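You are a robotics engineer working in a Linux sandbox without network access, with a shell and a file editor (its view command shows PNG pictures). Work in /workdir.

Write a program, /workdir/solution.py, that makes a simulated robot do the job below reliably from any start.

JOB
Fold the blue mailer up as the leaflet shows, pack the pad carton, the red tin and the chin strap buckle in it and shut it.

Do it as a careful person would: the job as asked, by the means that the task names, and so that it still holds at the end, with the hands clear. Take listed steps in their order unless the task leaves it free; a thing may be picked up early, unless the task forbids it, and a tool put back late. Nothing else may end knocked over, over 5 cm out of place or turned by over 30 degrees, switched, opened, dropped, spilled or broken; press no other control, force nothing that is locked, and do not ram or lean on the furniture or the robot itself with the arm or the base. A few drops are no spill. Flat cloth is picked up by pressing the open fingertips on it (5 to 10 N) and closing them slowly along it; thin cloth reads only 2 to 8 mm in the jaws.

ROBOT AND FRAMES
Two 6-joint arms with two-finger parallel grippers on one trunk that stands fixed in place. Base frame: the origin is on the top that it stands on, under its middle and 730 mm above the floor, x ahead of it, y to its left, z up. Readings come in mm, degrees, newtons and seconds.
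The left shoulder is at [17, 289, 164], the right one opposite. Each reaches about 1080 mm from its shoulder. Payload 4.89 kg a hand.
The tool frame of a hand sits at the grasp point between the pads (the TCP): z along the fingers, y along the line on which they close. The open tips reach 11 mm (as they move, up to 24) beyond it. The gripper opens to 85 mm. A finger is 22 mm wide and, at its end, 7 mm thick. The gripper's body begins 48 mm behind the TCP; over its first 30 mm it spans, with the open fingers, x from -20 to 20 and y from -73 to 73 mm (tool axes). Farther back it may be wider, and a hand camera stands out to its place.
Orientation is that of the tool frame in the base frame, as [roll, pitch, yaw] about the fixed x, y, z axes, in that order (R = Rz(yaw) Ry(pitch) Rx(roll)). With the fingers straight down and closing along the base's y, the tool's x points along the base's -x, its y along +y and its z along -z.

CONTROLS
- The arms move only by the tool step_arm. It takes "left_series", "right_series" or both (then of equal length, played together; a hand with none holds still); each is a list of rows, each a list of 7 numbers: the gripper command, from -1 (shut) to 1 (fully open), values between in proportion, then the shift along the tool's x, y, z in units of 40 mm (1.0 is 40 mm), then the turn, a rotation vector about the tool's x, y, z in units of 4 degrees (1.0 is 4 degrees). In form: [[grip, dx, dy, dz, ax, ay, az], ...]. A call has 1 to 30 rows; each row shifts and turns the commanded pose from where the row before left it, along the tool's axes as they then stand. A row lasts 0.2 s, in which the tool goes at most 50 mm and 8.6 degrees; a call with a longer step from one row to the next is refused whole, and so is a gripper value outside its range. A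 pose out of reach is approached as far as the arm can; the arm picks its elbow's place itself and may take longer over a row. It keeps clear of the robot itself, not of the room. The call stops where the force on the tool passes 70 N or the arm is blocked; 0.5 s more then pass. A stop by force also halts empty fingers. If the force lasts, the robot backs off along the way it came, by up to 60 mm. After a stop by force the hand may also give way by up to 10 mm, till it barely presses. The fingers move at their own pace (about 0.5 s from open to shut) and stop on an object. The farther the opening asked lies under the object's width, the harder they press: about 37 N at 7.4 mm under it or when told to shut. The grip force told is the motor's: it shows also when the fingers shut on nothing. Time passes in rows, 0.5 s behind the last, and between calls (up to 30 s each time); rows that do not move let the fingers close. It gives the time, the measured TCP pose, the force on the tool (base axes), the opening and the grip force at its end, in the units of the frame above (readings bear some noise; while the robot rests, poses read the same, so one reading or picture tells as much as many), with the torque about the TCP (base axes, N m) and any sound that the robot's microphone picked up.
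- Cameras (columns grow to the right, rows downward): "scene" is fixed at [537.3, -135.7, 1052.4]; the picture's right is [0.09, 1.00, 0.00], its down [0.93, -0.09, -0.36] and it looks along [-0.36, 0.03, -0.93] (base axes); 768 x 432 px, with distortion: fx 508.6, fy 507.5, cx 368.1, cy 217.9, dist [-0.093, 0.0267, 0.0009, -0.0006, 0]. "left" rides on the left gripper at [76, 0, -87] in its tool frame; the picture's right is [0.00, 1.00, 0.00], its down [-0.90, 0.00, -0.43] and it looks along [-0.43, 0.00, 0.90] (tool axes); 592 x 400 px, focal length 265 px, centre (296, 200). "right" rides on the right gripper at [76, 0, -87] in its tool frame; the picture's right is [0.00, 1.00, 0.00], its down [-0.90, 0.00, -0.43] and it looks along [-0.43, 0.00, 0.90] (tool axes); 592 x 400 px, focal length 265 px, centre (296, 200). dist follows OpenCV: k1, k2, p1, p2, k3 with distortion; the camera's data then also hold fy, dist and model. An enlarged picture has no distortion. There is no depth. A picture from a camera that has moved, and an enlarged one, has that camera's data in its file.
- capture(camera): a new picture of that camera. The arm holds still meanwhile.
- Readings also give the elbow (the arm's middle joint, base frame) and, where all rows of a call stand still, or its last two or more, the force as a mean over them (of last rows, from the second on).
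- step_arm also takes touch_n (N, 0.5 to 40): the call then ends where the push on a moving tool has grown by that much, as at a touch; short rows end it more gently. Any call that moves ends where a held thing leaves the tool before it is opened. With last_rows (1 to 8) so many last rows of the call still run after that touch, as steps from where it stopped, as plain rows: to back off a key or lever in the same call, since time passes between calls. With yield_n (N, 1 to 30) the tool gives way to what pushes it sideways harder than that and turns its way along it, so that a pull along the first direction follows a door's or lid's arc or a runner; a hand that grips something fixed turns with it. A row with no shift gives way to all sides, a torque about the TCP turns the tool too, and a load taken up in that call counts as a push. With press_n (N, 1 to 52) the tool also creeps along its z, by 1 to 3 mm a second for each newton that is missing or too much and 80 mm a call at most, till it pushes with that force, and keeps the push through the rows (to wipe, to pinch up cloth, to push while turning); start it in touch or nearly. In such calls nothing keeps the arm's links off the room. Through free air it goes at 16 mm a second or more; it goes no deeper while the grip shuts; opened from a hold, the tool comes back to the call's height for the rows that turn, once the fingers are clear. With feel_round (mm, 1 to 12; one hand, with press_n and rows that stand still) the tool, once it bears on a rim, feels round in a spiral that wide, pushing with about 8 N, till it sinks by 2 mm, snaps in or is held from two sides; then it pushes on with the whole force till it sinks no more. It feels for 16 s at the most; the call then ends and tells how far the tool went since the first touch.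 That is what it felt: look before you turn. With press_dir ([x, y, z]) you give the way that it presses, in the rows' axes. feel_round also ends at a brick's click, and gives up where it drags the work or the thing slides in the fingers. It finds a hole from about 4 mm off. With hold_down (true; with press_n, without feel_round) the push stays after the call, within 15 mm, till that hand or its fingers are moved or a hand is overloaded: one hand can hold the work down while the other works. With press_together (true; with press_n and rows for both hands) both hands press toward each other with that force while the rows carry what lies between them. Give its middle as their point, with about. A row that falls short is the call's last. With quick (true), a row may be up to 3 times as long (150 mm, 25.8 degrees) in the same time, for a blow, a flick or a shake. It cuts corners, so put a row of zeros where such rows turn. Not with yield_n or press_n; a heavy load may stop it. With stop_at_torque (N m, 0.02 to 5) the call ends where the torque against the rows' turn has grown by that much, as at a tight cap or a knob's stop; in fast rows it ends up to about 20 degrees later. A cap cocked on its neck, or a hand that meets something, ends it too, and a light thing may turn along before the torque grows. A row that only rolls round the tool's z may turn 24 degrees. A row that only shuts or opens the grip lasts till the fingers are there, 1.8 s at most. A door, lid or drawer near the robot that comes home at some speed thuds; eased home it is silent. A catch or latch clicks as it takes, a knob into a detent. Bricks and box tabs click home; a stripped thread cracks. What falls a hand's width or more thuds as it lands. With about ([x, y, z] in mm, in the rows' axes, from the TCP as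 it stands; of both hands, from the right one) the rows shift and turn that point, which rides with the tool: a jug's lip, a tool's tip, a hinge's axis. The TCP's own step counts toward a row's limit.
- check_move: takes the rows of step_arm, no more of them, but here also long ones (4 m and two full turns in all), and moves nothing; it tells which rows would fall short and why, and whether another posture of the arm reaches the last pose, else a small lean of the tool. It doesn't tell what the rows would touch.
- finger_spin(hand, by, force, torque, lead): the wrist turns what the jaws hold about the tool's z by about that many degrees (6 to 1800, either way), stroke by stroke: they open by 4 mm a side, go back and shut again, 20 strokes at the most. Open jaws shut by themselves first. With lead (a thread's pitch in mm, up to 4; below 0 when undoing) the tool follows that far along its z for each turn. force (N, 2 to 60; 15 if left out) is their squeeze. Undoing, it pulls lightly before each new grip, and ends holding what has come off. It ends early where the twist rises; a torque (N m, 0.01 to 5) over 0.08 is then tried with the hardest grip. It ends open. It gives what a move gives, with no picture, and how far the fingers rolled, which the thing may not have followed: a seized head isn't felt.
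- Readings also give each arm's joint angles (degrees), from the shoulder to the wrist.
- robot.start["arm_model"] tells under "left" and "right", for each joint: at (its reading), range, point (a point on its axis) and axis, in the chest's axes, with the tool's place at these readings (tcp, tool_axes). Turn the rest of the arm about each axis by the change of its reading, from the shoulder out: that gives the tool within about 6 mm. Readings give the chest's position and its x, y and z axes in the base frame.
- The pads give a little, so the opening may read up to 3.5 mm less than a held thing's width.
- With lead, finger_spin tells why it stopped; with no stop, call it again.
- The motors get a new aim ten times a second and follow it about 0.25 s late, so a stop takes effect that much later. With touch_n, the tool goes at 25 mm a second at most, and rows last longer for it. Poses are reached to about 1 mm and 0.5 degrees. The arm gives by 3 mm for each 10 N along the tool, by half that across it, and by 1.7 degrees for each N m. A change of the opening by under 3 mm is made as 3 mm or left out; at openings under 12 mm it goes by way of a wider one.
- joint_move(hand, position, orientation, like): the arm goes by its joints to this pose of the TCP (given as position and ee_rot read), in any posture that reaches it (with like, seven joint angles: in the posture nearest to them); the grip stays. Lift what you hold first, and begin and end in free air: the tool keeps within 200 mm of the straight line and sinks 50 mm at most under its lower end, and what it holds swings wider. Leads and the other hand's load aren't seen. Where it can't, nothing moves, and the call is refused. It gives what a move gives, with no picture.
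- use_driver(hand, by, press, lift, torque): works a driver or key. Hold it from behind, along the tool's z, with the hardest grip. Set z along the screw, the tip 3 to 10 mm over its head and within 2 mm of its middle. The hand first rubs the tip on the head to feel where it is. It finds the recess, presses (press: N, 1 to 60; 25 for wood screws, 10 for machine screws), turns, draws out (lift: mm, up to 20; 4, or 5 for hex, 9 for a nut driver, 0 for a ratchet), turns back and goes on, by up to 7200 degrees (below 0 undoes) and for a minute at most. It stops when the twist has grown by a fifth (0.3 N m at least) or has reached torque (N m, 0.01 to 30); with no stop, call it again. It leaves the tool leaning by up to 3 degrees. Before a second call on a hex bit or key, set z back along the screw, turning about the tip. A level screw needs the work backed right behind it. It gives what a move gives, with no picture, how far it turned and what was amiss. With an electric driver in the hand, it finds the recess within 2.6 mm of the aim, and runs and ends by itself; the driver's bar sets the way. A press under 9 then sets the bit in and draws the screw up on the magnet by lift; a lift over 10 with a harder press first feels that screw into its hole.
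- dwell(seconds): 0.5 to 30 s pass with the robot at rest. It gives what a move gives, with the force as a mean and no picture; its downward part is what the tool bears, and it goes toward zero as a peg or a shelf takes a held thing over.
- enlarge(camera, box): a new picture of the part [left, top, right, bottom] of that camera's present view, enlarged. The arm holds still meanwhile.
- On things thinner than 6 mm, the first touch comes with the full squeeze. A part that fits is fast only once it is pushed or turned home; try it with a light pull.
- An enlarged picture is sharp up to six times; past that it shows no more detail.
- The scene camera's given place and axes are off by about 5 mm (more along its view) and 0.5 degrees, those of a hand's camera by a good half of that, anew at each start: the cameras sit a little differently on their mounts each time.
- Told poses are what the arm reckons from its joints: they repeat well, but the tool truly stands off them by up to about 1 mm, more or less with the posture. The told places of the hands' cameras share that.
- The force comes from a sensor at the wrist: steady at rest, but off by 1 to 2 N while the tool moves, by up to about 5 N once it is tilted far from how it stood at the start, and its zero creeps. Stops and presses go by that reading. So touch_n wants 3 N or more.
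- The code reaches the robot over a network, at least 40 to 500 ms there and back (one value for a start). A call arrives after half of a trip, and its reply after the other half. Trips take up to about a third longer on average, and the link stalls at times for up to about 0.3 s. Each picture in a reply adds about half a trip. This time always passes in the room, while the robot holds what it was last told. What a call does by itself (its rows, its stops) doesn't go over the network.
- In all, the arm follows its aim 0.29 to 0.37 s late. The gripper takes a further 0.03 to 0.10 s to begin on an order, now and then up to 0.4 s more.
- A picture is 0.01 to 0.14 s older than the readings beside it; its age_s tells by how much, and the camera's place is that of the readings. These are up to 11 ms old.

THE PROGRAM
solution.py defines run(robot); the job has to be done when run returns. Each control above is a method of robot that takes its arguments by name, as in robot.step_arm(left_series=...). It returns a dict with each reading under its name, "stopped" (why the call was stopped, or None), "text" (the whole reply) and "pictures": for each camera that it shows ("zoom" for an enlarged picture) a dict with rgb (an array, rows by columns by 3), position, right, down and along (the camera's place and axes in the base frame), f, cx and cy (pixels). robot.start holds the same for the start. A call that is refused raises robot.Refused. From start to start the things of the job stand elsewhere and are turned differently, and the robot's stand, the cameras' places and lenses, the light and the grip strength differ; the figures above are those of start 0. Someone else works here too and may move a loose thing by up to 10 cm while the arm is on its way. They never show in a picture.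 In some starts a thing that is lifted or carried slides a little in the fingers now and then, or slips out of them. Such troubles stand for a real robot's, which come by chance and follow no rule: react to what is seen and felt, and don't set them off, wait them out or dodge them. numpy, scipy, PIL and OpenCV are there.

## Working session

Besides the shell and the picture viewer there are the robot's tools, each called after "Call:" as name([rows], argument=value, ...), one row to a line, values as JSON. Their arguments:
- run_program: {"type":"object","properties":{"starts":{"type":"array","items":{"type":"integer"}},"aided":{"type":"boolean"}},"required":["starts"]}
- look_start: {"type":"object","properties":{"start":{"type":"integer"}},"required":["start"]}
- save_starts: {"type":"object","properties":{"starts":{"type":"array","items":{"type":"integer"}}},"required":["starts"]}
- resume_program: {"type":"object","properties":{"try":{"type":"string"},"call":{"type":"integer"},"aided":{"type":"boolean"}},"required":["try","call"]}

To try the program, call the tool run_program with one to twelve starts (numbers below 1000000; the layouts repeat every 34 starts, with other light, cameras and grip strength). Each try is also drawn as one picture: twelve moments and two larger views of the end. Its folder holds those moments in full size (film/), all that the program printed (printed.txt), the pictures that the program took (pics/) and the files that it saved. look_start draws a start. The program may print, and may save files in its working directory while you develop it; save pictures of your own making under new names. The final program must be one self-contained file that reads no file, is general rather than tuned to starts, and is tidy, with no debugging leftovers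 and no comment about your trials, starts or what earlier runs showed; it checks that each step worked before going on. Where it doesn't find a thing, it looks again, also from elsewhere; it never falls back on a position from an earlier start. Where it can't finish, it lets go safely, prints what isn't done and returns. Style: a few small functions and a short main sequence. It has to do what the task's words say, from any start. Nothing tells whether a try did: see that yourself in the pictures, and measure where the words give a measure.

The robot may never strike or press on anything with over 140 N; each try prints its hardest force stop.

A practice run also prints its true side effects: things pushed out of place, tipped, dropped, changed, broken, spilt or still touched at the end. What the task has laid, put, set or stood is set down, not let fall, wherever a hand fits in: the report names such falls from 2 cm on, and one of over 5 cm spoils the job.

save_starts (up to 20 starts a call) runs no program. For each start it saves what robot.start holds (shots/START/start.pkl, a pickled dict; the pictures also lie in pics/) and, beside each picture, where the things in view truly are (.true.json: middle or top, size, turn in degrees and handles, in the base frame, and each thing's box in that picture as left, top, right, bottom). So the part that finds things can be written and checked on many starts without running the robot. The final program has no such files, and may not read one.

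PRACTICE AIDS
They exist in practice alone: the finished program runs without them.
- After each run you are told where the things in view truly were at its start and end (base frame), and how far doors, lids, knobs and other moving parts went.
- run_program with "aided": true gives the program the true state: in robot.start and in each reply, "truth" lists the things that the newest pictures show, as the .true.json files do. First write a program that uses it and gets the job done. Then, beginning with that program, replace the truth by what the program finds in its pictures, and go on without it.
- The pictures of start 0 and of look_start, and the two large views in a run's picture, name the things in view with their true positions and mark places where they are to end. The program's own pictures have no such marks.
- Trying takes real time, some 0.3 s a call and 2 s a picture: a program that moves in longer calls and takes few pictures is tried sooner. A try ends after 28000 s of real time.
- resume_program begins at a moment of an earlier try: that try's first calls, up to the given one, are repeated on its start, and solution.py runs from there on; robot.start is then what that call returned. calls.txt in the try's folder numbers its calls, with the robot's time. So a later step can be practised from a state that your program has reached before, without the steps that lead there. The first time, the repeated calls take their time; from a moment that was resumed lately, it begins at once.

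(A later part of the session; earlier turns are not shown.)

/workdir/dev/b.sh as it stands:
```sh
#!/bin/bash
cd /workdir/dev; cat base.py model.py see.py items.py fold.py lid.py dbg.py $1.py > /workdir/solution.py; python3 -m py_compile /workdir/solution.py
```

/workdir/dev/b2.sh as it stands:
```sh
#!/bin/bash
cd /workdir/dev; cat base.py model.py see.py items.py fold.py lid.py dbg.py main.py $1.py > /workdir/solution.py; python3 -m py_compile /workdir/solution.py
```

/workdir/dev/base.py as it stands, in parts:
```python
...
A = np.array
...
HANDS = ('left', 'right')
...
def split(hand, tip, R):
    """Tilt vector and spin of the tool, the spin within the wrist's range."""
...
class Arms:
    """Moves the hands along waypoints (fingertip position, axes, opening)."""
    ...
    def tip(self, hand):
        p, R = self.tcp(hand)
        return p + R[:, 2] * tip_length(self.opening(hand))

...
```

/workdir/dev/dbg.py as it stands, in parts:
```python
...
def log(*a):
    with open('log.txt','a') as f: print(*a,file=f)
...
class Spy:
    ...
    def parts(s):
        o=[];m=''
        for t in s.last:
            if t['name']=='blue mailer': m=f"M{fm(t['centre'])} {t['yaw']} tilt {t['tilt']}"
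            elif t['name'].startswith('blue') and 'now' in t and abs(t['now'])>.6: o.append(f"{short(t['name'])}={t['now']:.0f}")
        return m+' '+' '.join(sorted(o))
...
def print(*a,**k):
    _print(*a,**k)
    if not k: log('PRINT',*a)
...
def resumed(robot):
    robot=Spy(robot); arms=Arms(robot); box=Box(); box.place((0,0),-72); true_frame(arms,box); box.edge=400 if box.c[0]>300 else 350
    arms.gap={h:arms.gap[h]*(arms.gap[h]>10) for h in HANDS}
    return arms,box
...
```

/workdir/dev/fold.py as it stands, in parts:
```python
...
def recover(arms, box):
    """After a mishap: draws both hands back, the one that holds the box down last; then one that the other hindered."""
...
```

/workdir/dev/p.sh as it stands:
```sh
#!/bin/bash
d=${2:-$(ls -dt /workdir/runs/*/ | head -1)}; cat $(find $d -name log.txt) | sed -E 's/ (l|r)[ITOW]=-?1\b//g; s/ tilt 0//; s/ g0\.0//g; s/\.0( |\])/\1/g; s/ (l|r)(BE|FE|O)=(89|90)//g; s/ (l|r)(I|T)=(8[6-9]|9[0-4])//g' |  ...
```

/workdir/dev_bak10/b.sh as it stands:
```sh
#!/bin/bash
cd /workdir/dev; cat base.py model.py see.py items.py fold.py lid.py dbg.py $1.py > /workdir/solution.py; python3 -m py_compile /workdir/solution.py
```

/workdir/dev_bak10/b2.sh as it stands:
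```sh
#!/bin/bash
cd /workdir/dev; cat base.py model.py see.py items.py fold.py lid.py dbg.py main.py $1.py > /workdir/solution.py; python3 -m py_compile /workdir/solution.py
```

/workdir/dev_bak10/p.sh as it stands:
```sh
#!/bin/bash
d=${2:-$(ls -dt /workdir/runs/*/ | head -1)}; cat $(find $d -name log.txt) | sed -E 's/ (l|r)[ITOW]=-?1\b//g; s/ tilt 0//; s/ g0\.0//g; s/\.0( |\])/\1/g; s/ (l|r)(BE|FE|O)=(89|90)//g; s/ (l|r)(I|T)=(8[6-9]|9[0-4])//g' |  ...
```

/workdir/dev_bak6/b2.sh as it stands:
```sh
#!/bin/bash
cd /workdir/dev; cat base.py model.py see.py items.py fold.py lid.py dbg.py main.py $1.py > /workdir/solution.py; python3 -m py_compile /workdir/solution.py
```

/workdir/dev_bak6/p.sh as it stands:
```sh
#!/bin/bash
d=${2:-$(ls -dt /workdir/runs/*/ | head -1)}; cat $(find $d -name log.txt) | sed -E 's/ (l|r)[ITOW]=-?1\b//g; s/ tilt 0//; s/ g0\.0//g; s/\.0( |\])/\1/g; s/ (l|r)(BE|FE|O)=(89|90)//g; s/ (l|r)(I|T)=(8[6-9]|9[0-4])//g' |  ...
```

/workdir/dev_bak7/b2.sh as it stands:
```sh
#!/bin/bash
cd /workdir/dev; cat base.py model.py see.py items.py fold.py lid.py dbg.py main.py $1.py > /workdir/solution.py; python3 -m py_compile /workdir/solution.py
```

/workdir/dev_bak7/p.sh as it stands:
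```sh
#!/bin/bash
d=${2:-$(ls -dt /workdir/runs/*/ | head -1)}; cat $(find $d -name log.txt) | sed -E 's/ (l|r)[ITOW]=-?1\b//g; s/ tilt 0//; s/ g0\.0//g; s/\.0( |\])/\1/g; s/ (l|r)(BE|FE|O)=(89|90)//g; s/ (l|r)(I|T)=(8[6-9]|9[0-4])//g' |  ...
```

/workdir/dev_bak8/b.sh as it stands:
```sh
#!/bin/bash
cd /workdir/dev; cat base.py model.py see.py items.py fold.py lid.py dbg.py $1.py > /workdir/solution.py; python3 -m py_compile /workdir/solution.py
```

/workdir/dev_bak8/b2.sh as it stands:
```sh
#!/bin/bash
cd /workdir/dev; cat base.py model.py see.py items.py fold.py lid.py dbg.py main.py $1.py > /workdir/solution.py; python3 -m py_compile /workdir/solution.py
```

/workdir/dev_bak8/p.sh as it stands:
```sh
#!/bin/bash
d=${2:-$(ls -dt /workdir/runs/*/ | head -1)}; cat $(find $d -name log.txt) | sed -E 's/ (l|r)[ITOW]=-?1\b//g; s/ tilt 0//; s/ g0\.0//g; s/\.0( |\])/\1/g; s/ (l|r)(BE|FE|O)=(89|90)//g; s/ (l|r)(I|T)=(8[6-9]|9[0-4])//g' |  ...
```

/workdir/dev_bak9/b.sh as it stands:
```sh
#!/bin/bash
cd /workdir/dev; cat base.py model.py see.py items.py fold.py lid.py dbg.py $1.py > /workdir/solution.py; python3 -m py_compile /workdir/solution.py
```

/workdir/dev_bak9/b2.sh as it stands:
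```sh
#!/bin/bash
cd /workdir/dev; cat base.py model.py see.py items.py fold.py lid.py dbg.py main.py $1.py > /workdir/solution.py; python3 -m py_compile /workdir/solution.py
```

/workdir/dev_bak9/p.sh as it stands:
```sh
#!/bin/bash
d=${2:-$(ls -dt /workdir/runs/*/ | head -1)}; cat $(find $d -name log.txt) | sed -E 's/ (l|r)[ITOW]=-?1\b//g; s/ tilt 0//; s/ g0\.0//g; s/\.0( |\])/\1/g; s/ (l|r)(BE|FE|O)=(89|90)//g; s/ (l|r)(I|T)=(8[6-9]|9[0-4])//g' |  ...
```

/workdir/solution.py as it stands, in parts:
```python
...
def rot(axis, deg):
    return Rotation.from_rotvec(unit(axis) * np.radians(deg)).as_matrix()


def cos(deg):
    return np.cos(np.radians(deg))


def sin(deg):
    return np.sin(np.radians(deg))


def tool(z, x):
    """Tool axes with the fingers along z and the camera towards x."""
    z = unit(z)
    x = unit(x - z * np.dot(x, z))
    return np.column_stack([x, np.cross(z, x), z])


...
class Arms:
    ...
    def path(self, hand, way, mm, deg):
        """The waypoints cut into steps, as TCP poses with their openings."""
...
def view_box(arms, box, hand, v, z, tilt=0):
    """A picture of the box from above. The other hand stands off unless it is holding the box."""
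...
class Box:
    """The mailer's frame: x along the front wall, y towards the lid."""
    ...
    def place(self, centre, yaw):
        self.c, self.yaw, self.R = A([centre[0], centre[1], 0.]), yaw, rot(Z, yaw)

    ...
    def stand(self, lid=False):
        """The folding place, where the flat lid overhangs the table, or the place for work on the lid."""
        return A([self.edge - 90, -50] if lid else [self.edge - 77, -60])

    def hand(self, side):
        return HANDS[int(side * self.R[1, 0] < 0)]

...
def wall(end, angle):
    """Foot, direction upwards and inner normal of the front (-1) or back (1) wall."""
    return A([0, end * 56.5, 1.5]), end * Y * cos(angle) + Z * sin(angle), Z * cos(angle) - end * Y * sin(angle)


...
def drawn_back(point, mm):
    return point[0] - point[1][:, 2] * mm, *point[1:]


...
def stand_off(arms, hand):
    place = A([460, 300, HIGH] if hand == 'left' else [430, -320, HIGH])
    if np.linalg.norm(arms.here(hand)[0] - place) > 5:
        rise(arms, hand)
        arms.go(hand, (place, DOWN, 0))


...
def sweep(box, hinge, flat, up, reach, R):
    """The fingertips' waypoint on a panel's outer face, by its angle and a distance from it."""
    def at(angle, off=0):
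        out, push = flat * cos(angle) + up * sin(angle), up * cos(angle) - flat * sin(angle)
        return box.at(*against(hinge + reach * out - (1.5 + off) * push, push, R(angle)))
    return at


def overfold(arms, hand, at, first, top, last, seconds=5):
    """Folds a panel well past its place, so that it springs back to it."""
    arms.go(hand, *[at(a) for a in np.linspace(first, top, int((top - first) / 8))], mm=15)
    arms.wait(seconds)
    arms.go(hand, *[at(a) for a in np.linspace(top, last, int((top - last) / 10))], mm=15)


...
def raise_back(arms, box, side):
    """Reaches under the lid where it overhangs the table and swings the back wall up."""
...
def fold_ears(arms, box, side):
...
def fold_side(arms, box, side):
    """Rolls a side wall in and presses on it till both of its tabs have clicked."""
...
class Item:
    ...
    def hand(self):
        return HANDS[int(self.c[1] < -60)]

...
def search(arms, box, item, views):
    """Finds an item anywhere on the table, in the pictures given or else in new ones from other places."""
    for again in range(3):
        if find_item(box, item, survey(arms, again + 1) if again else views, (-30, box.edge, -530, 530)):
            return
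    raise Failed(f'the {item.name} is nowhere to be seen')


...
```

View /workdir/tmp/ends.png

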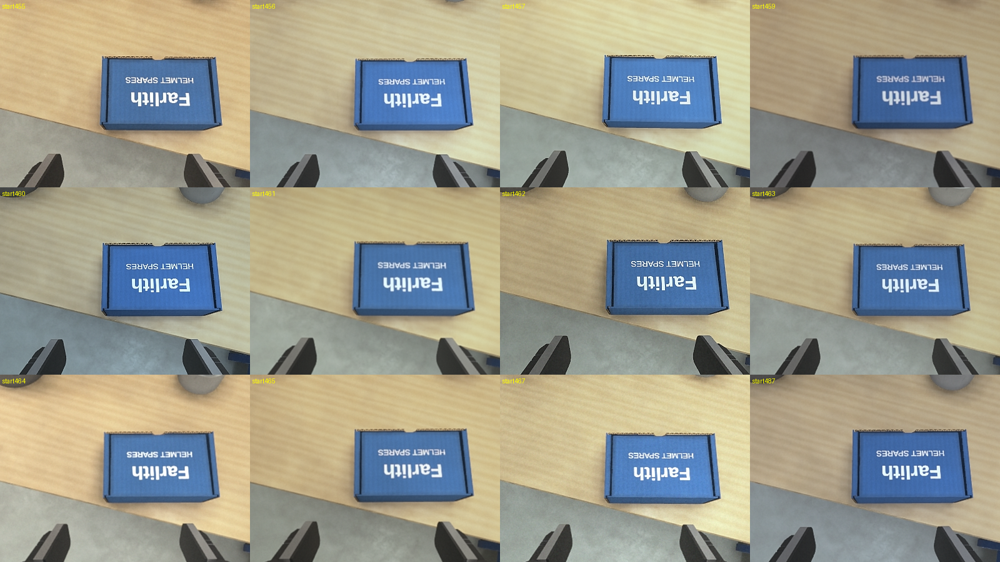

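```bash
cd /workdir; sed -n '107,119p;156,184p' runs/084_start460/calls.txt | sed 's/ s step_arm//' | tr '\n' ';'; echo; sed -n '129,151p' runs/084_start460/calls.txt | sed 's/ s step_arm//' | tr '\n' ';'
cat > dev/e25.py <<'EOF'

_move=Arms.move
def move(self,ways,*a,**k):
    try:
        return _move(self,ways,*a,**k)
    finally:
        for h in ways: log('   mv',self.robot.n,h[0],self.tip(h).round(),A(self.now[h+'_ee_rot']).round(),'q',A(self.now[h+'_joint angles']).round())
Arms.move=move
def run(robot):
    s=robot.start
    log([l for l in s['text'].split('\n') if 'reach' in l or 'stopped' in l])
    for h in HANDS: log(h,s[h+'_position'],s[h+'_ee_rot'],s[h+'_joint angles'],s[h+'_contact_force'])
    arms,box=resumed(robot); log(box.c,box.yaw,arms.robot.parts())
    arms.pressed.add('right')
    recover(arms,box)
EOF
dev/b2.sh e25
```

```text
107 262.0 s capture;108 266.1;109 267.3;110 268.4;111 271.4;112 273.7;113 275.1;114 278.8;115 281.1;116 282.7;117 285.4;118 287.5;119 287.5 s capture;156 365.3 s capture;157 369.3;158 370.6;159 371.7;160 376.5;161 382.1 s dwell;162 384.3;163 385.4;164 387.3;165 388.5;166 389.6;167 391.2;168 392.1;169 397.7 s dwell;170 398.9;171 399.8;172 401.4;173 403.1;174 405.4;175 407.0;176 410.8;177 412.5;178 414.1;179 416.4;180 417.4;181 419.3;182 421.7;183 424.4;184 424.4 s capture;
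129 302.2 s capture;130 306.2;131 307.5;132 308.6;133 313.4;134 319.0 s dwell;135 321.2;136 322.3;137 324.1;138 325.4;139 326.5;140 333.1;141 334.0;142 339.6 s dwell;143 342.2;144 343.3;145 344.8;146 346.6;147 347.7;148 349.5;149 352.2;150 354.4;151 354.4 s capture;
```

Call:
resume_program(try="084_start460", call=170, aided=true)

```text
start 460: the program ran to its end; ended at 417 s after 9 calls; force stops 1, the hardest at 70 N; side effects: spares box left back ear is still touched; picture: runs/085_start460/film.png
truly, at the start (base frame, mm): blue mailer middle [242.0, -80.0, 2.0], turned 99.0 degrees; pad carton middle [261.0, -421.0, 9.0], turned -144.0 degrees; blue mailer inside top [238.0, -81.0, 3.0], turned 99.0 degrees; red tin middle [81.0, 88.0, 9.0], turned 111.0 degrees; chin strap buckle middle [117.0, 250.0, 8.0], turned 59.0 degrees; vice screw bar middle [380.0, 428.0, 216.0], turned to -0.0 degrees (shut 0.0, open 200.0); blue mailer right front ear middle [309.0, 47.0, 2.0], turned to -0.0 degrees (shut 90.0, open 0.0); blue mailer front wall middle [328.0, -66.0, 2.0], turned to 0.0 degrees (shut 90.0, open 0.0); blue mailer left front ear middle [346.0, -180.0, 2.0], turned to -0.0 degrees (shut 90.0, open 0.0); blue mailer left inner wall middle [274.0, -272.0, 2.0], turned to 0.0 degrees (shut 90.0, open 0.0)
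truly, at the end (base frame, mm): blue mailer middle [274.0, -66.0, 2.0], turned -59.0 degrees; pad carton middle [261.0, -421.0, 9.0], turned -144.0 degrees; red tin middle [17.0, 160.0, 9.0], turned 111.0 degrees; chin strap buckle middle [117.0, 250.0, 8.0], turned 59.0 degrees; blue mailer left back ear middle [262.0, 61.0, 32.0], turned to 6.3 degrees (shut 90.0, open 0.0); blue mailer left lid wing middle [273.0, 56.0, 120.0], turned to 0.1 degrees (shut 90.0, open 0.0); blue mailer left outer wall middle [210.0, 42.0, 2.0], turned to 0.1 degrees (shut 90.0, open 0.0); blue mailer left wall top middle [192.0, 72.0, 2.0], turned to -0.6 degrees (shut 90.0, open 0.0); blue mailer left inner wall middle [174.0, 101.0, 2.0], turned to 0.5 degrees (shut 90.0, open 0.0); blue mailer back wall middle [323.0, -36.0, 33.0], turned to 87.8 degrees (shut 90.0, open 0.0); blue mailer left front ear middle [192.0, -7.0, 37.0], turned to 83.7 degrees (shut 90.0, open 0.0); blue mailer lid middle [327.0, -34.0, 119.0], turned to -0.3 degrees (shut 90.0, open 0.0); blue mailer tuck flap middle [330.0, -32.0, 202.0], turned to -0.0 degrees (shut 90.0, open 0.0); blue mailer front wall middle [219.0, -99.0, 32.0], turned to 75.4 degrees (shut 90.0, open 0.0); blue mailer right back ear middle [349.0, -128.0, 33.0], turned to 85.4 degrees (shut 90.0, open 0.0); blue mailer right lid wing middle [381.0, -124.0, 120.0], turned to -1.4 degrees (shut 90.0, open 0.0)
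truly, parts that move: vice screw bar turns from 0 (shut) to 200 (open) degrees: -0 at the start, -0 to -0 on the way, -0 at the end; blue mailer right front ear turns from 90 (shut) to 0 (open) degrees: -0 at the start, -22.4 to 144.7 on the way, 84.2 at the end; blue mailer front wall turns from 90 (shut) to 0 (open) degrees: 0 at the start, 0 to 144.6 on the way, 75.4 at the end; blue mailer left front ear turns from 90 (shut) to 0 (open) degrees: -0 at the start, -22.4 to 144.2 on the way, 83.7 at the end; blue mailer left inner wall turns from 90 (shut) to 0 (open) degrees: 0 at the start, 0 to 0.8 on the way, 0.5 at the end; vice jaw slides from 0 (shut) to 80 (open) mm: -0 at the start, -0 to -0 on the way, -0 at the end; blue mailer left wall top turns from 90 (shut) to 0 (open) degrees: 0 at the start, -0.7 to 0 on the way, -0.6 at the end; blue mailer left outer wall turns from 90 (shut) to 0 (open) degrees: -0 at the start, -0.1 to 0.4 on the way, 0.1 at the end
Drawing the left hand back: a pose is out of reach
Drawing the left hand back: a pose is out of reach
Drawing the left hand back: a pose is out of reach
Drawing the left hand back: a pose is out of reach
```

```bash
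cd /workdir; dev/p.sh 200 | grep -v "^PRINT"
```

```text
["left hand out of reach, approached as far as the arm can: row 3 (row 3: the arm would meet the robot's body; short by 6 mm and 0 degrees)"]
left [290.2, 101.9, 57.4] [-179.4, 32.1, 116.4] [19.0, 0.2, 0.0, 159.2, 183.0, 67.6, -40] [-2.6, 2.1, -0.4]
right [294.6, -102.4, 28.1] [-179.4, 15.1, -67.6] [23.6, 3.3, 0.0, 143.6, 147.8, 74.9, -88.5] [-5.2, -0.6, 43.8]
[281. -54.   0.] -67 M[281 -54 2] -67 B=90 F=75 lBE=3 rBE=85 rFE=84
  NOTE 1 left hand out of reach, approached as far as the arm can: row 4 (row 4: the arm would meet the robot's body; short by 18 mm and 0 degrees)
   mv 1 l [296.  90.  37.] [-179.   32.  116.] q [ 19.   0.   0. 159. 183.  68. -40.]
  NOTE 2 left hand out of reach, approached as far as the arm can: row 4 (row 4: the arm would meet the robot's body; short by 18 mm and 0 degrees)
   mv 2 l [296.  91.  37.] [-180.   32.  116.] q [ 19.   0.   0. 159. 183.  68. -40.]
  MOVED 3 blue mailer [281.0, -54.0, 2] -67 -> [279.0, -63.0, 2] -62 0
   mv 3 r [ 298. -113.   57.] [-180.   15.  -68.] q [ 21.  -7.   0. 141. 134.  75. -91.]
   mv 4 r [ 298. -113.  235.] [180.   0. -68.] q [ 32. -16.   0. 116. 100.  90. -80.]
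   mv 5 r [ 430. -319.  236.] [-180.   -0.  180.] q [ -5. -17.   0. 117. 100.  90.  -5.]
  NOTE 6 left hand out of reach, approached as far as the arm can: row 4 (row 4: the arm would meet the robot's body; short by 18 mm and 0 degrees)
   mv 6 l [295.  91.  39.] [-179.   32.  116.] q [ 19.   0.   0. 159. 183.  68. -40.]
  NOTE 7 left hand out of reach, approached as far as the arm can: row 4 (row 4: the arm would meet the robot's body; short by 18 mm and 0 degrees)
   mv 7 l [295.  93.  41.] [-179.   32.  116.] q [ 19.   0.   0. 159. 183.  68. -40.]
   mv 8 r [ 430. -319.  305.] [-180.   -0.  180.] q [ -5. -18.   0. 107.  89.  90.  -5.]
   mv 9 r [ 430. -320.  249.] [-180.    0. -180.] q [ -5. -18.   0. 116.  98.  90.  -5.]
085_start460
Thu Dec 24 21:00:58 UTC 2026
```

```bash
cd /workdir; cat dev/dry.py | head -70
```

```text
"""kinematic dry run: python3 dev/dry.py start [start...]"""
import sys,pickle,json,os,importlib,traceback,numpy as np
sys.path[:0]=['/workdir','/workdir/dev']; os.chdir('/workdir/tmp')
from kin import *
from scipy.spatial.transform import Rotation as Rot
E=float(os.environ.get('EDGE',350))
LIM=A([[-170,170],[-95,112],[2,164],[-66,273],[-170,170],[-175,175]])
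class Fake:
    class Refused(Exception): pass
    def __init__(s,n):
        s.start=pickle.load(open(f'/workdir/shots/{n}/start.pkl','rb')); s.start['truth']=[t for c in('left','right','scene') for t in json.load(open(f'/workdir/shots/{n}/pics/000_{c}.true.json'))['things']]
        s.P={h:(A(s.start[h+'_position'],float),Rot.from_euler('xyz',s.start[h+'_ee_rot'],degrees=True).as_matrix()) for h in('left','right')}
        s.g={h:85 for h in s.P}; s.t=0; s.n=0; s.bad={}; s.q={}
        x=380; s.vice=[(A([x-85,428,216.]),A([x+85,428,216.]),10),(A([x,420,216.]),A([x,500,216.]),20),(A([x-50,510,240.]),A([x+50,510,240.]),35),(A([x-110,500,150.]),A([x+400,500,150.]),25)]
        s.vice=[(a+[E-350,dy,0],b+[E-350,dy,0],r) for a,b,r in s.vice for dy in(0,-50)]
    def reply(s):
        r={'t':s.t,'stopped':None,'text':'','pictures':s.start['pictures']}; s.n+=1
        for h,(p,R) in s.P.items(): r.update({h+'_position':p,h+'_ee_rot':Rot.from_matrix(R).as_euler('xyz',degrees=True),h+'_finger_gap':max(s.g[h],2.7),h+'_contact_force':[0,0,0],h+'_finger_force':20})
        return r
    def warn(s,k,v):
        st=[f for f in traceback.extract_stack() if f.filename.endswith('solution.py') and f.name not in('f','move','go','press','fold','move_item','attempt','persist','<lambda>')]
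        key=('>'.join(f'{f.name}:{f.lineno}' for f in st[:3]),k)
        s.bad[key]=min(v,s.bad.get(key,1e9))
    def check(s):
        C={}
        for h,(p,R) in s.P.items():
            o=ik(h,p,R)
            if o is None: s.warn(h+' unreachable',-1); continue
            q,c=o; m=np.minimum(q-LIM[:,0],LIM[:,1]-q); m[4]=min(m[4],q[4]-12,168-q[4])
            if h in s.q and abs(q-s.q[h]).max()>40: s.warn(h+' jump',-abs(q-s.q[h]).max())
            s.q[h]=q
            if m.min()<5: s.warn(f'{h} q{m.argmin()+1}',m.min())
            hc=handcaps(p,R); C[h]=c+hc
            for nm,d,lim in zip(('self','room','','wall','bend','straight','roll'),s.S.terms(h,(p+R[:,2]*24,R,0),E),(12,0,-999,0,8,0,0)):
                if d<lim: s.warn(f'{h} {nm}',d)
            d=clear(C[h][2:],s.vice)
            if d[0]<12: s.warn(f'{h} vice {d[1:]}',d[0])
            bx=min(min(a[0],b[0])-r for a,b,r in C[h])
            if bx<E-675: s.warn(f'{h} back',bx-(E-700))
            if getattr(s,'box',None) is not None and s.box.angles.get('back'):
                P=s.S.rim_points(s.box)[::2]; P=P[P[:,2]>40]
                for j in (4,5,6,7,8,10,11):
                    a,b,r=C[h][j]; v=b-a; u=np.clip((P-a)@v/(v@v),0,1)[:,None]; dd=np.linalg.norm(P-a-u*v,axis=1).min()-r
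                    if dd<8 and os.environ.get('BOX'): s.warn(f'{h} box{j}',dd)
            d=clear(C[h][2:],POLE)
            if d[0]<25: s.warn(f'{h} pole {d[1:]}',d[0])
        if len(C)==2:
            d=clear(C['left'][2:],C['right'][2:])
            if d[0]<25: s.warn(f'arms {d[1:]}',d[0])
    def step_arm(s,left_series=None,right_series=None,**kw):
        S={h:v for h,v in(('left',left_series),('right',right_series)) if v}; n=max(map(len,S.values())); assert n<=30
        for i in range(n):
            for h,rows in S.items():
                r=A(rows[i]); p,R=s.P[h]
                if np.linalg.norm(r[1:4])*40>50 or np.linalg.norm(r[4:])*4>8.6: s.warn('row too long',-1)
                s.P[h]=p+R@r[1:4]*40,R@Rot.from_rotvec(r[4:]*4,degrees=True).as_matrix(); s.g[h]=(r[0]+1)*42.5; s.g[h]+=8*(round(s.g[h]) in(39,35,28,71,58))
            if i%2==0 or i==n-1: s.check()
        s.t+=n*.2+.8; return s.reply()
    def dwell(s,seconds): s.t+=seconds+.3; return s.reply()
    def capture(s,**k): return s.reply()
    enlarge=capture
if __name__=='__main__':
    import solution as S
    sys.path[:0]=['/workdir/tmp']; from g1 import layouts
    import inspect; exec(inspect.getsource(S.elbow_room).replace('def elbow_room','def terms').replace('return min(','return ('),S.__dict__)
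    L=layouts(); E400={2,4,8,10,13,14,16,19,23,25,27,28,32,33}; S.log=lambda *a:0
    for n in map(int,sys.argv[1:]):
        E=400 if n in E400 else 350; T=L[n]; f=Fake(n); f.S=S; m=T['blue mailer']
        pos={k:[A(t['centre'][:2]),t['yaw']] for k,t in T.items() if 'yaw' in t and 'centre' in t}
        pos.setdefault('red tin',[A([150.,250]),0]); pos.setdefault('chin strap buckle',[A([60.,220]),0])
```

```bash
cd /workdir; dev/b.sh main; cat > dev/marg.py <<'EOF'
"""worst elbow bend and self-clearance of the folding steps over the places that settle accepts"""
import sys,os,inspect,traceback,numpy as np
sys.path[:0]=['/workdir','/workdir/dev']
import dry
from dry import *
import solution as S
exec(inspect.getsource(S.elbow_room).replace('def elbow_room','def terms').replace('return min(','return ('),S.__dict__)
for k in('log','show','state','settle'): setattr(S,k,lambda *a:0)
S.stands=lambda *a:True
def look(arms,box,hand):
    box.seen=dict(box.angles); S.view_box(arms,box,hand,25,250)
S.look=look; S.picture=lambda *a:0
class F(Fake):
    def check(s):
        name=[f.name for f in traceback.extract_stack() if f.filename.endswith('solution.py') and f.name not in('move','go','press','travel','overfold')][-1]
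        for h,(p,R) in s.P.items():
            if s.q.get(h) is p: continue
            s.q[h]=p; t=S.terms(h,(p+R[:,2]*24,R,0),s.E); o=s.bad.get((name,h[0]),(0,99))
            s.bad[name,h[0]]=(max(o[0],159-t[4]/6),min(o[1],t[0]))
def go(E,d,dy):
    f=F(0); f.E=E; arms=S.Arms(f); box=S.Box(); box.edge=E; box.place(box.stand()+d,-72+dy); box.angles={'front':84}
    S.raise_back(arms,box,1); box.angles={'front':76,'back':79}
    for side in(1,-1): S.fold_ears(arms,box,side); S.stand_off(arms,'left'); S.stand_off(arms,'right')
    for side in(1,-1): S.fold_side(arms,box,side); S.stand_off(arms,'left'); S.stand_off(arms,'right')
    return f.bad
nom=go(350,A([0,0]),0); seen=go(350,A([8,6]),5); worst={}
for a in range(0,360,90):
    for dy in(-6,6):
        for k,v in go(350,A([4+12*S.cos(a),12*S.sin(a)]),dy).items():
            o=worst.get(k,(0,99)); worst[k]=(max(o[0],v[0]),min(o[1],v[1]))
for k in nom:
    if worst[k][0]>150 or worst[k][1]<20: print(k,*[f'{n}: bend {v[k][0]:.1f} self {v[k][1]:.0f} |' for n,v in(('nominal',nom),('460',seen),('worst',worst))])
EOF
python3 dev/marg.py; cp tmp/final_v4.py solution.py
```

```text
('hold', 'l') nominal: bend 151.2 self 99 | 460: bend 153.2 self 94 | worst: bend 154.6 self 83 |
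('leave', 'l') nominal: bend 150.0 self 99 | 460: bend 152.1 self 97 | worst: bend 153.4 self 86 |
('fold_ears', 'r') nominal: bend 158.0 self 24 | 460: bend 155.6 self 46 | worst: bend 159.7 self 7 |
('fold_ears', 'l') nominal: bend 158.3 self 99 | 460: bend 159.6 self 96 | worst: bend 161.1 self 88 |
('raise_side', 'r') nominal: bend 148.1 self 99 | 460: bend 143.5 self 99 | worst: bend 152.8 self 71 |
('let_go', 'r') nominal: bend 155.8 self 79 | 460: bend 153.0 self 94 | worst: bend 157.9 self 68 |
('take_front', 'r') nominal: bend 155.8 self 80 | 460: bend 153.1 self 94 | worst: bend 158.0 self 68 |
('tilt_side', 'r') nominal: bend 155.8 self 99 | 460: bend 153.0 self 99 | worst: bend 157.9 self 98 |
('fold_side', 'r') nominal: bend 155.8 self 99 | 460: bend 153.0 self 99 | worst: bend 157.9 self 98 |
('raise_side', 'l') nominal: bend 157.7 self 88 | 460: bend 158.5 self 79 | worst: bend 159.4 self 70 |
('roll_side', 'l') nominal: bend 150.3 self 99 | 460: bend 150.9 self 99 | worst: bend 151.9 self 99 |
```

```bash
cd /workdir; grep -h "out of reach, approached" runs/*/log.txt | sed -E 's/.*as far as the arm can: //' | cut -c1-130 | sed -E 's/[0-9]+\.0/N/g' | awk '{k=$0; gsub(/[0-9]+/,"#",k); c[k]++; e[k]=$0} END{for(k in c) print c[k], e[k]}' | sort -rn | head -12; grep -h "out of reach, approached" runs/*/log.txt | grep -oE "short by [0-9.]+ mm and [0-9.]+" | awk '$3<=9' | sort | uniq -c | sort -k4n | head -14;  grep -E -B1 -A2 "short by [4-8]\.0 mm" runs/0[5-7]*/log.txt | grep -v "mv " | cut -c1-170 | head -14
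```

```text
27 row 4 (row 4: the arm would meet the robot's body; short by N mm and N degrees)
8 row 4 (row 4: the arm would meet the other arm; short by N mm and N degrees)
4 row 5 (row 5: joint 2 at its end (1 is at the shoulder); short by N mm and N degrees)
1 row 4 (row 4: joint 2, 3 at its end (1 is at the shoulder); short by N mm and N degrees)
1 row 3 (row 3: the arm would meet the robot's body; short by N mm and N degrees)"]
      2 short by 0.0 mm and 0.0
      1 short by 3.0 mm and 0.0
      1 short by 3.0 mm and 4.0
      1 short by 4.0 mm and 1.0
      4 short by 4.0 mm and 0.0
      1 short by 5.0 mm and 5.0
     13 short by 5.0 mm and 0.0
      1 short by 6.0 mm and 0.0
      1 short by 8.0 mm and 4.0
runs/051_start68/log.txt-right 55 60  | 25: 115 robot's body (125) | 35: 95 robot's body (110) | 45: 95 robot's body (110) | -25: 120 robot's body (145) | -35: 95 robot's
runs/051_start68/log.txt:right hand would fall short: row 24, 25, 26, 27 (row 24: the arm would meet the robot's body; short by 7.0 mm and 0.0 degrees; no clear posture r
--
runs/064_start221/log.txt-  STOP 130 stopped in row 5 (right hand): the arm was blocked (upper arm on something outside); the commanded pose is now the measured one
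runs/064_start221/log.txt:  NOTE 130 right hand out of reach, approached as far as the arm can: row 4 (row 4: joint 2, 3 at its end (1 is at the shoulder); short by 5.0 m
runs/064_start221/log.txt-PRINT Drawing the right hand back: stopped in row 5 (right hand): the arm was blocked (upper arm on something outside); the commanded pose is no
runs/064_start221/log.txt-  MOVED 131 blue mailer [324.0, -52.0, 44.0] -63.0 -> [328.0, -45.0, 2.0] -65.0 0
--
runs/064_start235/log.txt-  find chin strap buckle 0.71 [ 30. 257.] 61.0
runs/064_start235/log.txt:  NOTE 316 left hand out of reach, approached as far as the arm can: row 4 (row 4: the arm would meet the robot's body; short by 5.0 mm and 0.0 
runs/064_start235/log.txt-PRINT Interrupted: a pose is out of reach
--
runs/064_start235/log.txt-  find chin strap buckle 0.71 [ 29 254] 61.0
runs/064_start235/log.txt:  NOTE 376 left hand out of reach, approached as far as the arm can: row 6 (row 6: the arm would meet the robot's body; short by 5.0 mm and 0.0 
```

```bash
cd /workdir; dev/b.sh main; cat > dev/marg2.py <<'EOF'
import sys,inspect,glob,re,numpy as np
sys.path[:0]=['/workdir']
import solution as S
from solution import *
exec(inspect.getsource(S.elbow_room).replace('def elbow_room','def terms').replace('return min(','return ('),S.__dict__)
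def bends(d,dy,side,end):
    box=Box(); box.edge=350; box.place(box.stand()+d,-72+dy); hand=box.hand(side); room={-1:26,1:22}[end]
    foot, up, inward = wall(end, 85)
    def R(angle):
        out = side * X if end < 0 else rot(-side * Z, np.clip(angle, 0, 90)) @ X * side
        return tool(-Z - side * X * .18 - out * (0 if end < 0 else np.interp(angle, [15, 80], [.45, .2])), out)
    at = sweep(box, foot + side * 90 * X + 36 * up, side * X, inward, 38, R)
    P={'hover':drawn_back(at(-15,room),60),'start':at(-15,room),**{a:at(a) for a in range(-15,153,15)},'off':drawn_back(at(70),60)}
    return {k:159-S.terms(hand,p,350)[4]/6 for k,p in P.items()}
for side in(1,-1):
    for end in(-1,1):
        b=bends(A([0,0]),0,side,end); m=lambda d,y:max(bends(A(d),y,side,end).values())
        print(side,end,{k:round(float(v),1) for k,v in b.items() if v>155.5},'per 10mm x,y / 5deg:',[round(float(v-m([0,0],0)),2) for v in(m([10,0],0),m([0,10],0),m([0,0],5))])
D=[]
for f in glob.glob('/workdir/runs/0[67]*/log.txt'):
    on=False
    for l in open(f):
        if l.startswith('=='): on=any(w in l for w in('back wall','ears','rolling','packing'))
        m=re.search(r'(CHECK|LOOK).*err \[(\S+) (\S+)\] (\S+) .*M\[(\S+) (\S+) \S+\] (\S+)',l)
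        if on and m:
            ex,ey,ea,x,y,a=map(float,m.groups()[1:]); D.append([x+ex-(323 if x>298 else 273),y+ey+60,a+ea+72])
D=A(D); print(len(D)); print(np.percentile(D,[1,5,25,50,75,95,99],axis=0).round(1).T)
EOF
python3 dev/marg2.py; cp tmp/final_v4.py solution.py
```

```text
1 -1 {'start': 158.0, -15: 155.6} per 10mm x,y / 5deg: [-0.78, -0.7, -1.25]
1 1 {} per 10mm x,y / 5deg: [-1.19, -0.75, -2.41]
-1 -1 {} per 10mm x,y / 5deg: [-0.44, 1.36, -0.81]
-1 1 {-15: 155.6, 0: 156.9, 15: 158.6, 30: 156.5} per 10mm x,y / 5deg: [-0.96, 1.29, 1.24]
621
[[-53.2  -4.5  -2.2  -0.1   2.1   8.4  13.6]
 [ -7.5  -4.6  -2.5  -0.4   1.3   7.2  17. ]
 [ -1.8  -1.4  -0.7  -0.4   0.2   1.3   5.9]]
```

```bash
cd /workdir && cmp solution.py tmp/final_v4.py && echo same && wc -l dev/*.py && cat dev/base.py
```

```text
same
   177 dev/base.py
     6 dev/caps.py
    76 dev/dbg.py
    87 dev/dry.py
    87 dev/dryw.py
    39 dev/e10.py
     5 dev/e11.py
    19 dev/e12.py
    14 dev/e13.py
    13 dev/e14.py
    10 dev/e15.py
    14 dev/e16.py
    14 dev/e17.py
    18 dev/e18.py
    12 dev/e19.py
    17 dev/e20.py
    18 dev/e21.py
    24 dev/e22.py
     7 dev/e23.py
     6 dev/e24.py
    15 dev/e25.py
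    17 dev/e5.py
    20 dev/e6.py
     6 dev/e7.py
    26 dev/e8.py
    17 dev/e9.py
    10 dev/ends.py
    20 dev/final.py
   356 dev/fold.py
   353 dev/items.py
    38 dev/kin.py
    84 dev/lid.py
    57 dev/main.py
    32 dev/marg.py
    27 dev/marg2.py
    72 dev/model.py
    37 dev/off.py
   269 dev/see.py
    16 dev/sweep.py
    14 dev/tile.py
  2149 total
import copy
import re

import numpy as np
import cv2
from scipy.optimize import least_squares, minimize
from scipy.spatial.distance import cdist
from scipy.spatial.transform import Rotation

A = np.array
X, Y, Z = np.eye(3)
HANDS = ('left', 'right')
HIGH = 250
DOWN = np.diag([-1., 1., -1.])
SIGN = {'left': 1, 'right': -1}
SHOULDER = {hand: A([60., 420 * sign, 164]) for hand, sign in SIGN.items()}


class Failed(Exception):
    """A step did not work."""


def unit(v):
    return A(v, float) / np.linalg.norm(v)


def rot(axis, deg):
    return Rotation.from_rotvec(unit(axis) * np.radians(deg)).as_matrix()


def cos(deg):
    return np.cos(np.radians(deg))


def sin(deg):
    return np.sin(np.radians(deg))


def tool(z, x):
    """Tool axes with the fingers along z and the camera towards x."""
    z = unit(z)
    x = unit(x - z * np.dot(x, z))
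    return np.column_stack([x, np.cross(z, x), z])


def lean(towards, deg, camera):
    """Fingers down, camera as given, then the hand tilted to one side."""
    return rot(np.cross(Z, towards), deg) @ tool(-Z, camera)


def tip_length(gap):
    """How far the fingertips reach beyond the TCP at this opening."""
    return np.sqrt(57.5 ** 2 - (gap / 2 - 5.7) ** 2) - 33


def other(hand):
    return HANDS[hand == 'left']


def bearing(hand, tip, R):
    """The direction of the arm's plane, in degrees."""
    x, y, _ = tip - 260 * R[:, 2] - SHOULDER[hand]
    return np.degrees(np.arctan2(y, x) + SIGN[hand] * np.arcsin(min(134 / np.hypot(x, y), 1)))


def wrap(angle, middle=0):
    return (angle - middle + 180) % 360 - 180 + middle


def split(hand, tip, R):
    """Tilt vector and spin of the tool, the spin within the wrist's range."""
    axis = np.cross(-Z, R[:, 2])
    tilt = axis / max(np.linalg.norm(axis), 1e-9) * np.arccos(np.clip(-R[2, 2], -1, 1))
    x = Rotation.from_rotvec(-tilt).apply(R[:, 0])
    spin = wrap(np.degrees(np.arctan2(-x[1], -x[0])), bearing(hand, tip, R))
    return A([tilt[0], tilt[1], np.radians(spin)])


def join(angles):
    return (Rotation.from_rotvec([*angles[:2], 0]) * Rotation.from_rotvec([0, 0, angles[2]])).as_matrix() @ DOWN


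def falls_short(reply):
    """Whether a reply tells of a pose that was missed by more than a little."""
    misses = A(re.findall(r'short by ([\d.]+) mm and ([\d.]+) deg', reply), float)
    return 'out of reach' in reply and not (len(misses) and (misses <= [8, 3]).all())


class Arms:
    """Moves the hands along waypoints (fingertip position, axes, opening)."""

    def __init__(self, robot):
        self.robot = robot
        self.now = robot.start
        self.gap = {h: min(self.opening(h), 85) for h in HANDS}
        self.aim = {h: self.tcp(h) for h in HANDS}
        self.pressed, self.laden, self.gripping, self.clicks = set(), set(), {}, 0
        self.mount = {h: np.zeros(6) for h in HANDS}

    def tcp(self, hand):
        R = Rotation.from_euler('xyz', self.now[hand + '_ee_rot'], degrees=True).as_matrix()
        return A(self.now[hand + '_position'], float), R

    def tip(self, hand):
        p, R = self.tcp(hand)
        return p + R[:, 2] * tip_length(self.opening(hand))

    def opening(self, hand):
        return self.now[hand + '_finger_gap']

    def squeezing(self, hand):
        return self.now[hand + '_finger_force'] > 4

    def here(self, hand, shift=(0, 0, 0), gap=None):
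        """The waypoint of the pose last aimed at, shifted or with another opening."""
        (p, R), gap = self.aim[hand], self.gap[hand] if gap is None else gap
        return p + R[:, 2] * tip_length(gap) + shift, R, gap

    def path(self, hand, way, mm, deg):
        """The waypoints cut into steps, as TCP poses with their openings."""
        p, R = self.aim[hand]
        steps = []
        for tip, R1, gap in way:
            tip0 = p + R[:, 2] * tip_length(gap)
            a0, a1 = split(hand, tip0, R), split(hand, tip, R1)
            turn = np.degrees(np.linalg.norm(a1 - a0))
            n = int(max(np.linalg.norm(tip - tip0) / mm, turn / deg) - 1e-3) + 1
            for t in np.arange(1, n + 1) / n:
                R = join(a0 + (a1 - a0) * t)
                p = tip0 + (tip - tip0) * t - R[:, 2] * tip_length(gap)
                steps.append((p, R, gap))
        return steps

    def rows(self, hand, steps):
        rows = []
        for q, Q, gap in steps:
            p, R = self.aim[hand]
            turn = Rotation.from_matrix(R.T @ Q).as_rotvec(degrees=True)
            rows.append([float(v) for v in (gap / 42.5 - 1, *R.T @ (q - p) / 40, *turn / 4)])
            self.aim[hand], self.gap[hand] = (q, Q), gap
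        return rows

    def sync(self, *hands):
        self.aim.update({h: self.tcp(h) for h in hands})

    def move(self, ways, mm=42, deg=7.5, **options):
        """Plays the ways of one or both hands; a stop that was not asked for fails."""
        paths = {h: self.path(h, way, mm, deg) for h, way in ways.items()}
        n = max(map(len, paths.values()))
        for i in range(0, n, 30):
            series = {h + '_series': self.rows(h, (path + path[-1:] * n)[i:min(i + 30, n)]) for h, path in paths.items()}
            self.now = self.robot.step_arm(**series, **options)
            self.clicks += str(self.now.get('heard')).count('click')
            stopped = self.now['stopped'] or (falls_short(self.now['text']) and 'a pose is out of reach')
            if stopped or 'press_n' in options:
                self.sync(*ways)
            if stopped and 'left the tool' in stopped and ('press_n' in options or not self.gripping.keys() & ways):
                row = i + int(re.search(r'row (\d+)', stopped).group(1)) - 1
                rest = {h: [(p + R[:, 2] * tip_length(gap), R, gap) for p, R, gap in path[row:] or path[-1:]]
                        for h, path in paths.items()}
                return self.move(rest, mm, deg, **options)
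            if stopped and 'as was asked' in stopped:
                return True
            if stopped:
                raise Failed(stopped)
        return False

    def go(self, hand, *way, **options):
        return self.move({hand: way}, **options)

    def press(self, hand, direction, newtons, *way, **options):
        along = self.aim[hand][1].T @ unit(direction)
        self.pressed.add(hand)
        return self.go(hand, *way, press_n=newtons, press_dir=along.tolist(), **options)

    def wait(self, seconds):
        self.now = self.robot.dwell(seconds=seconds)
```

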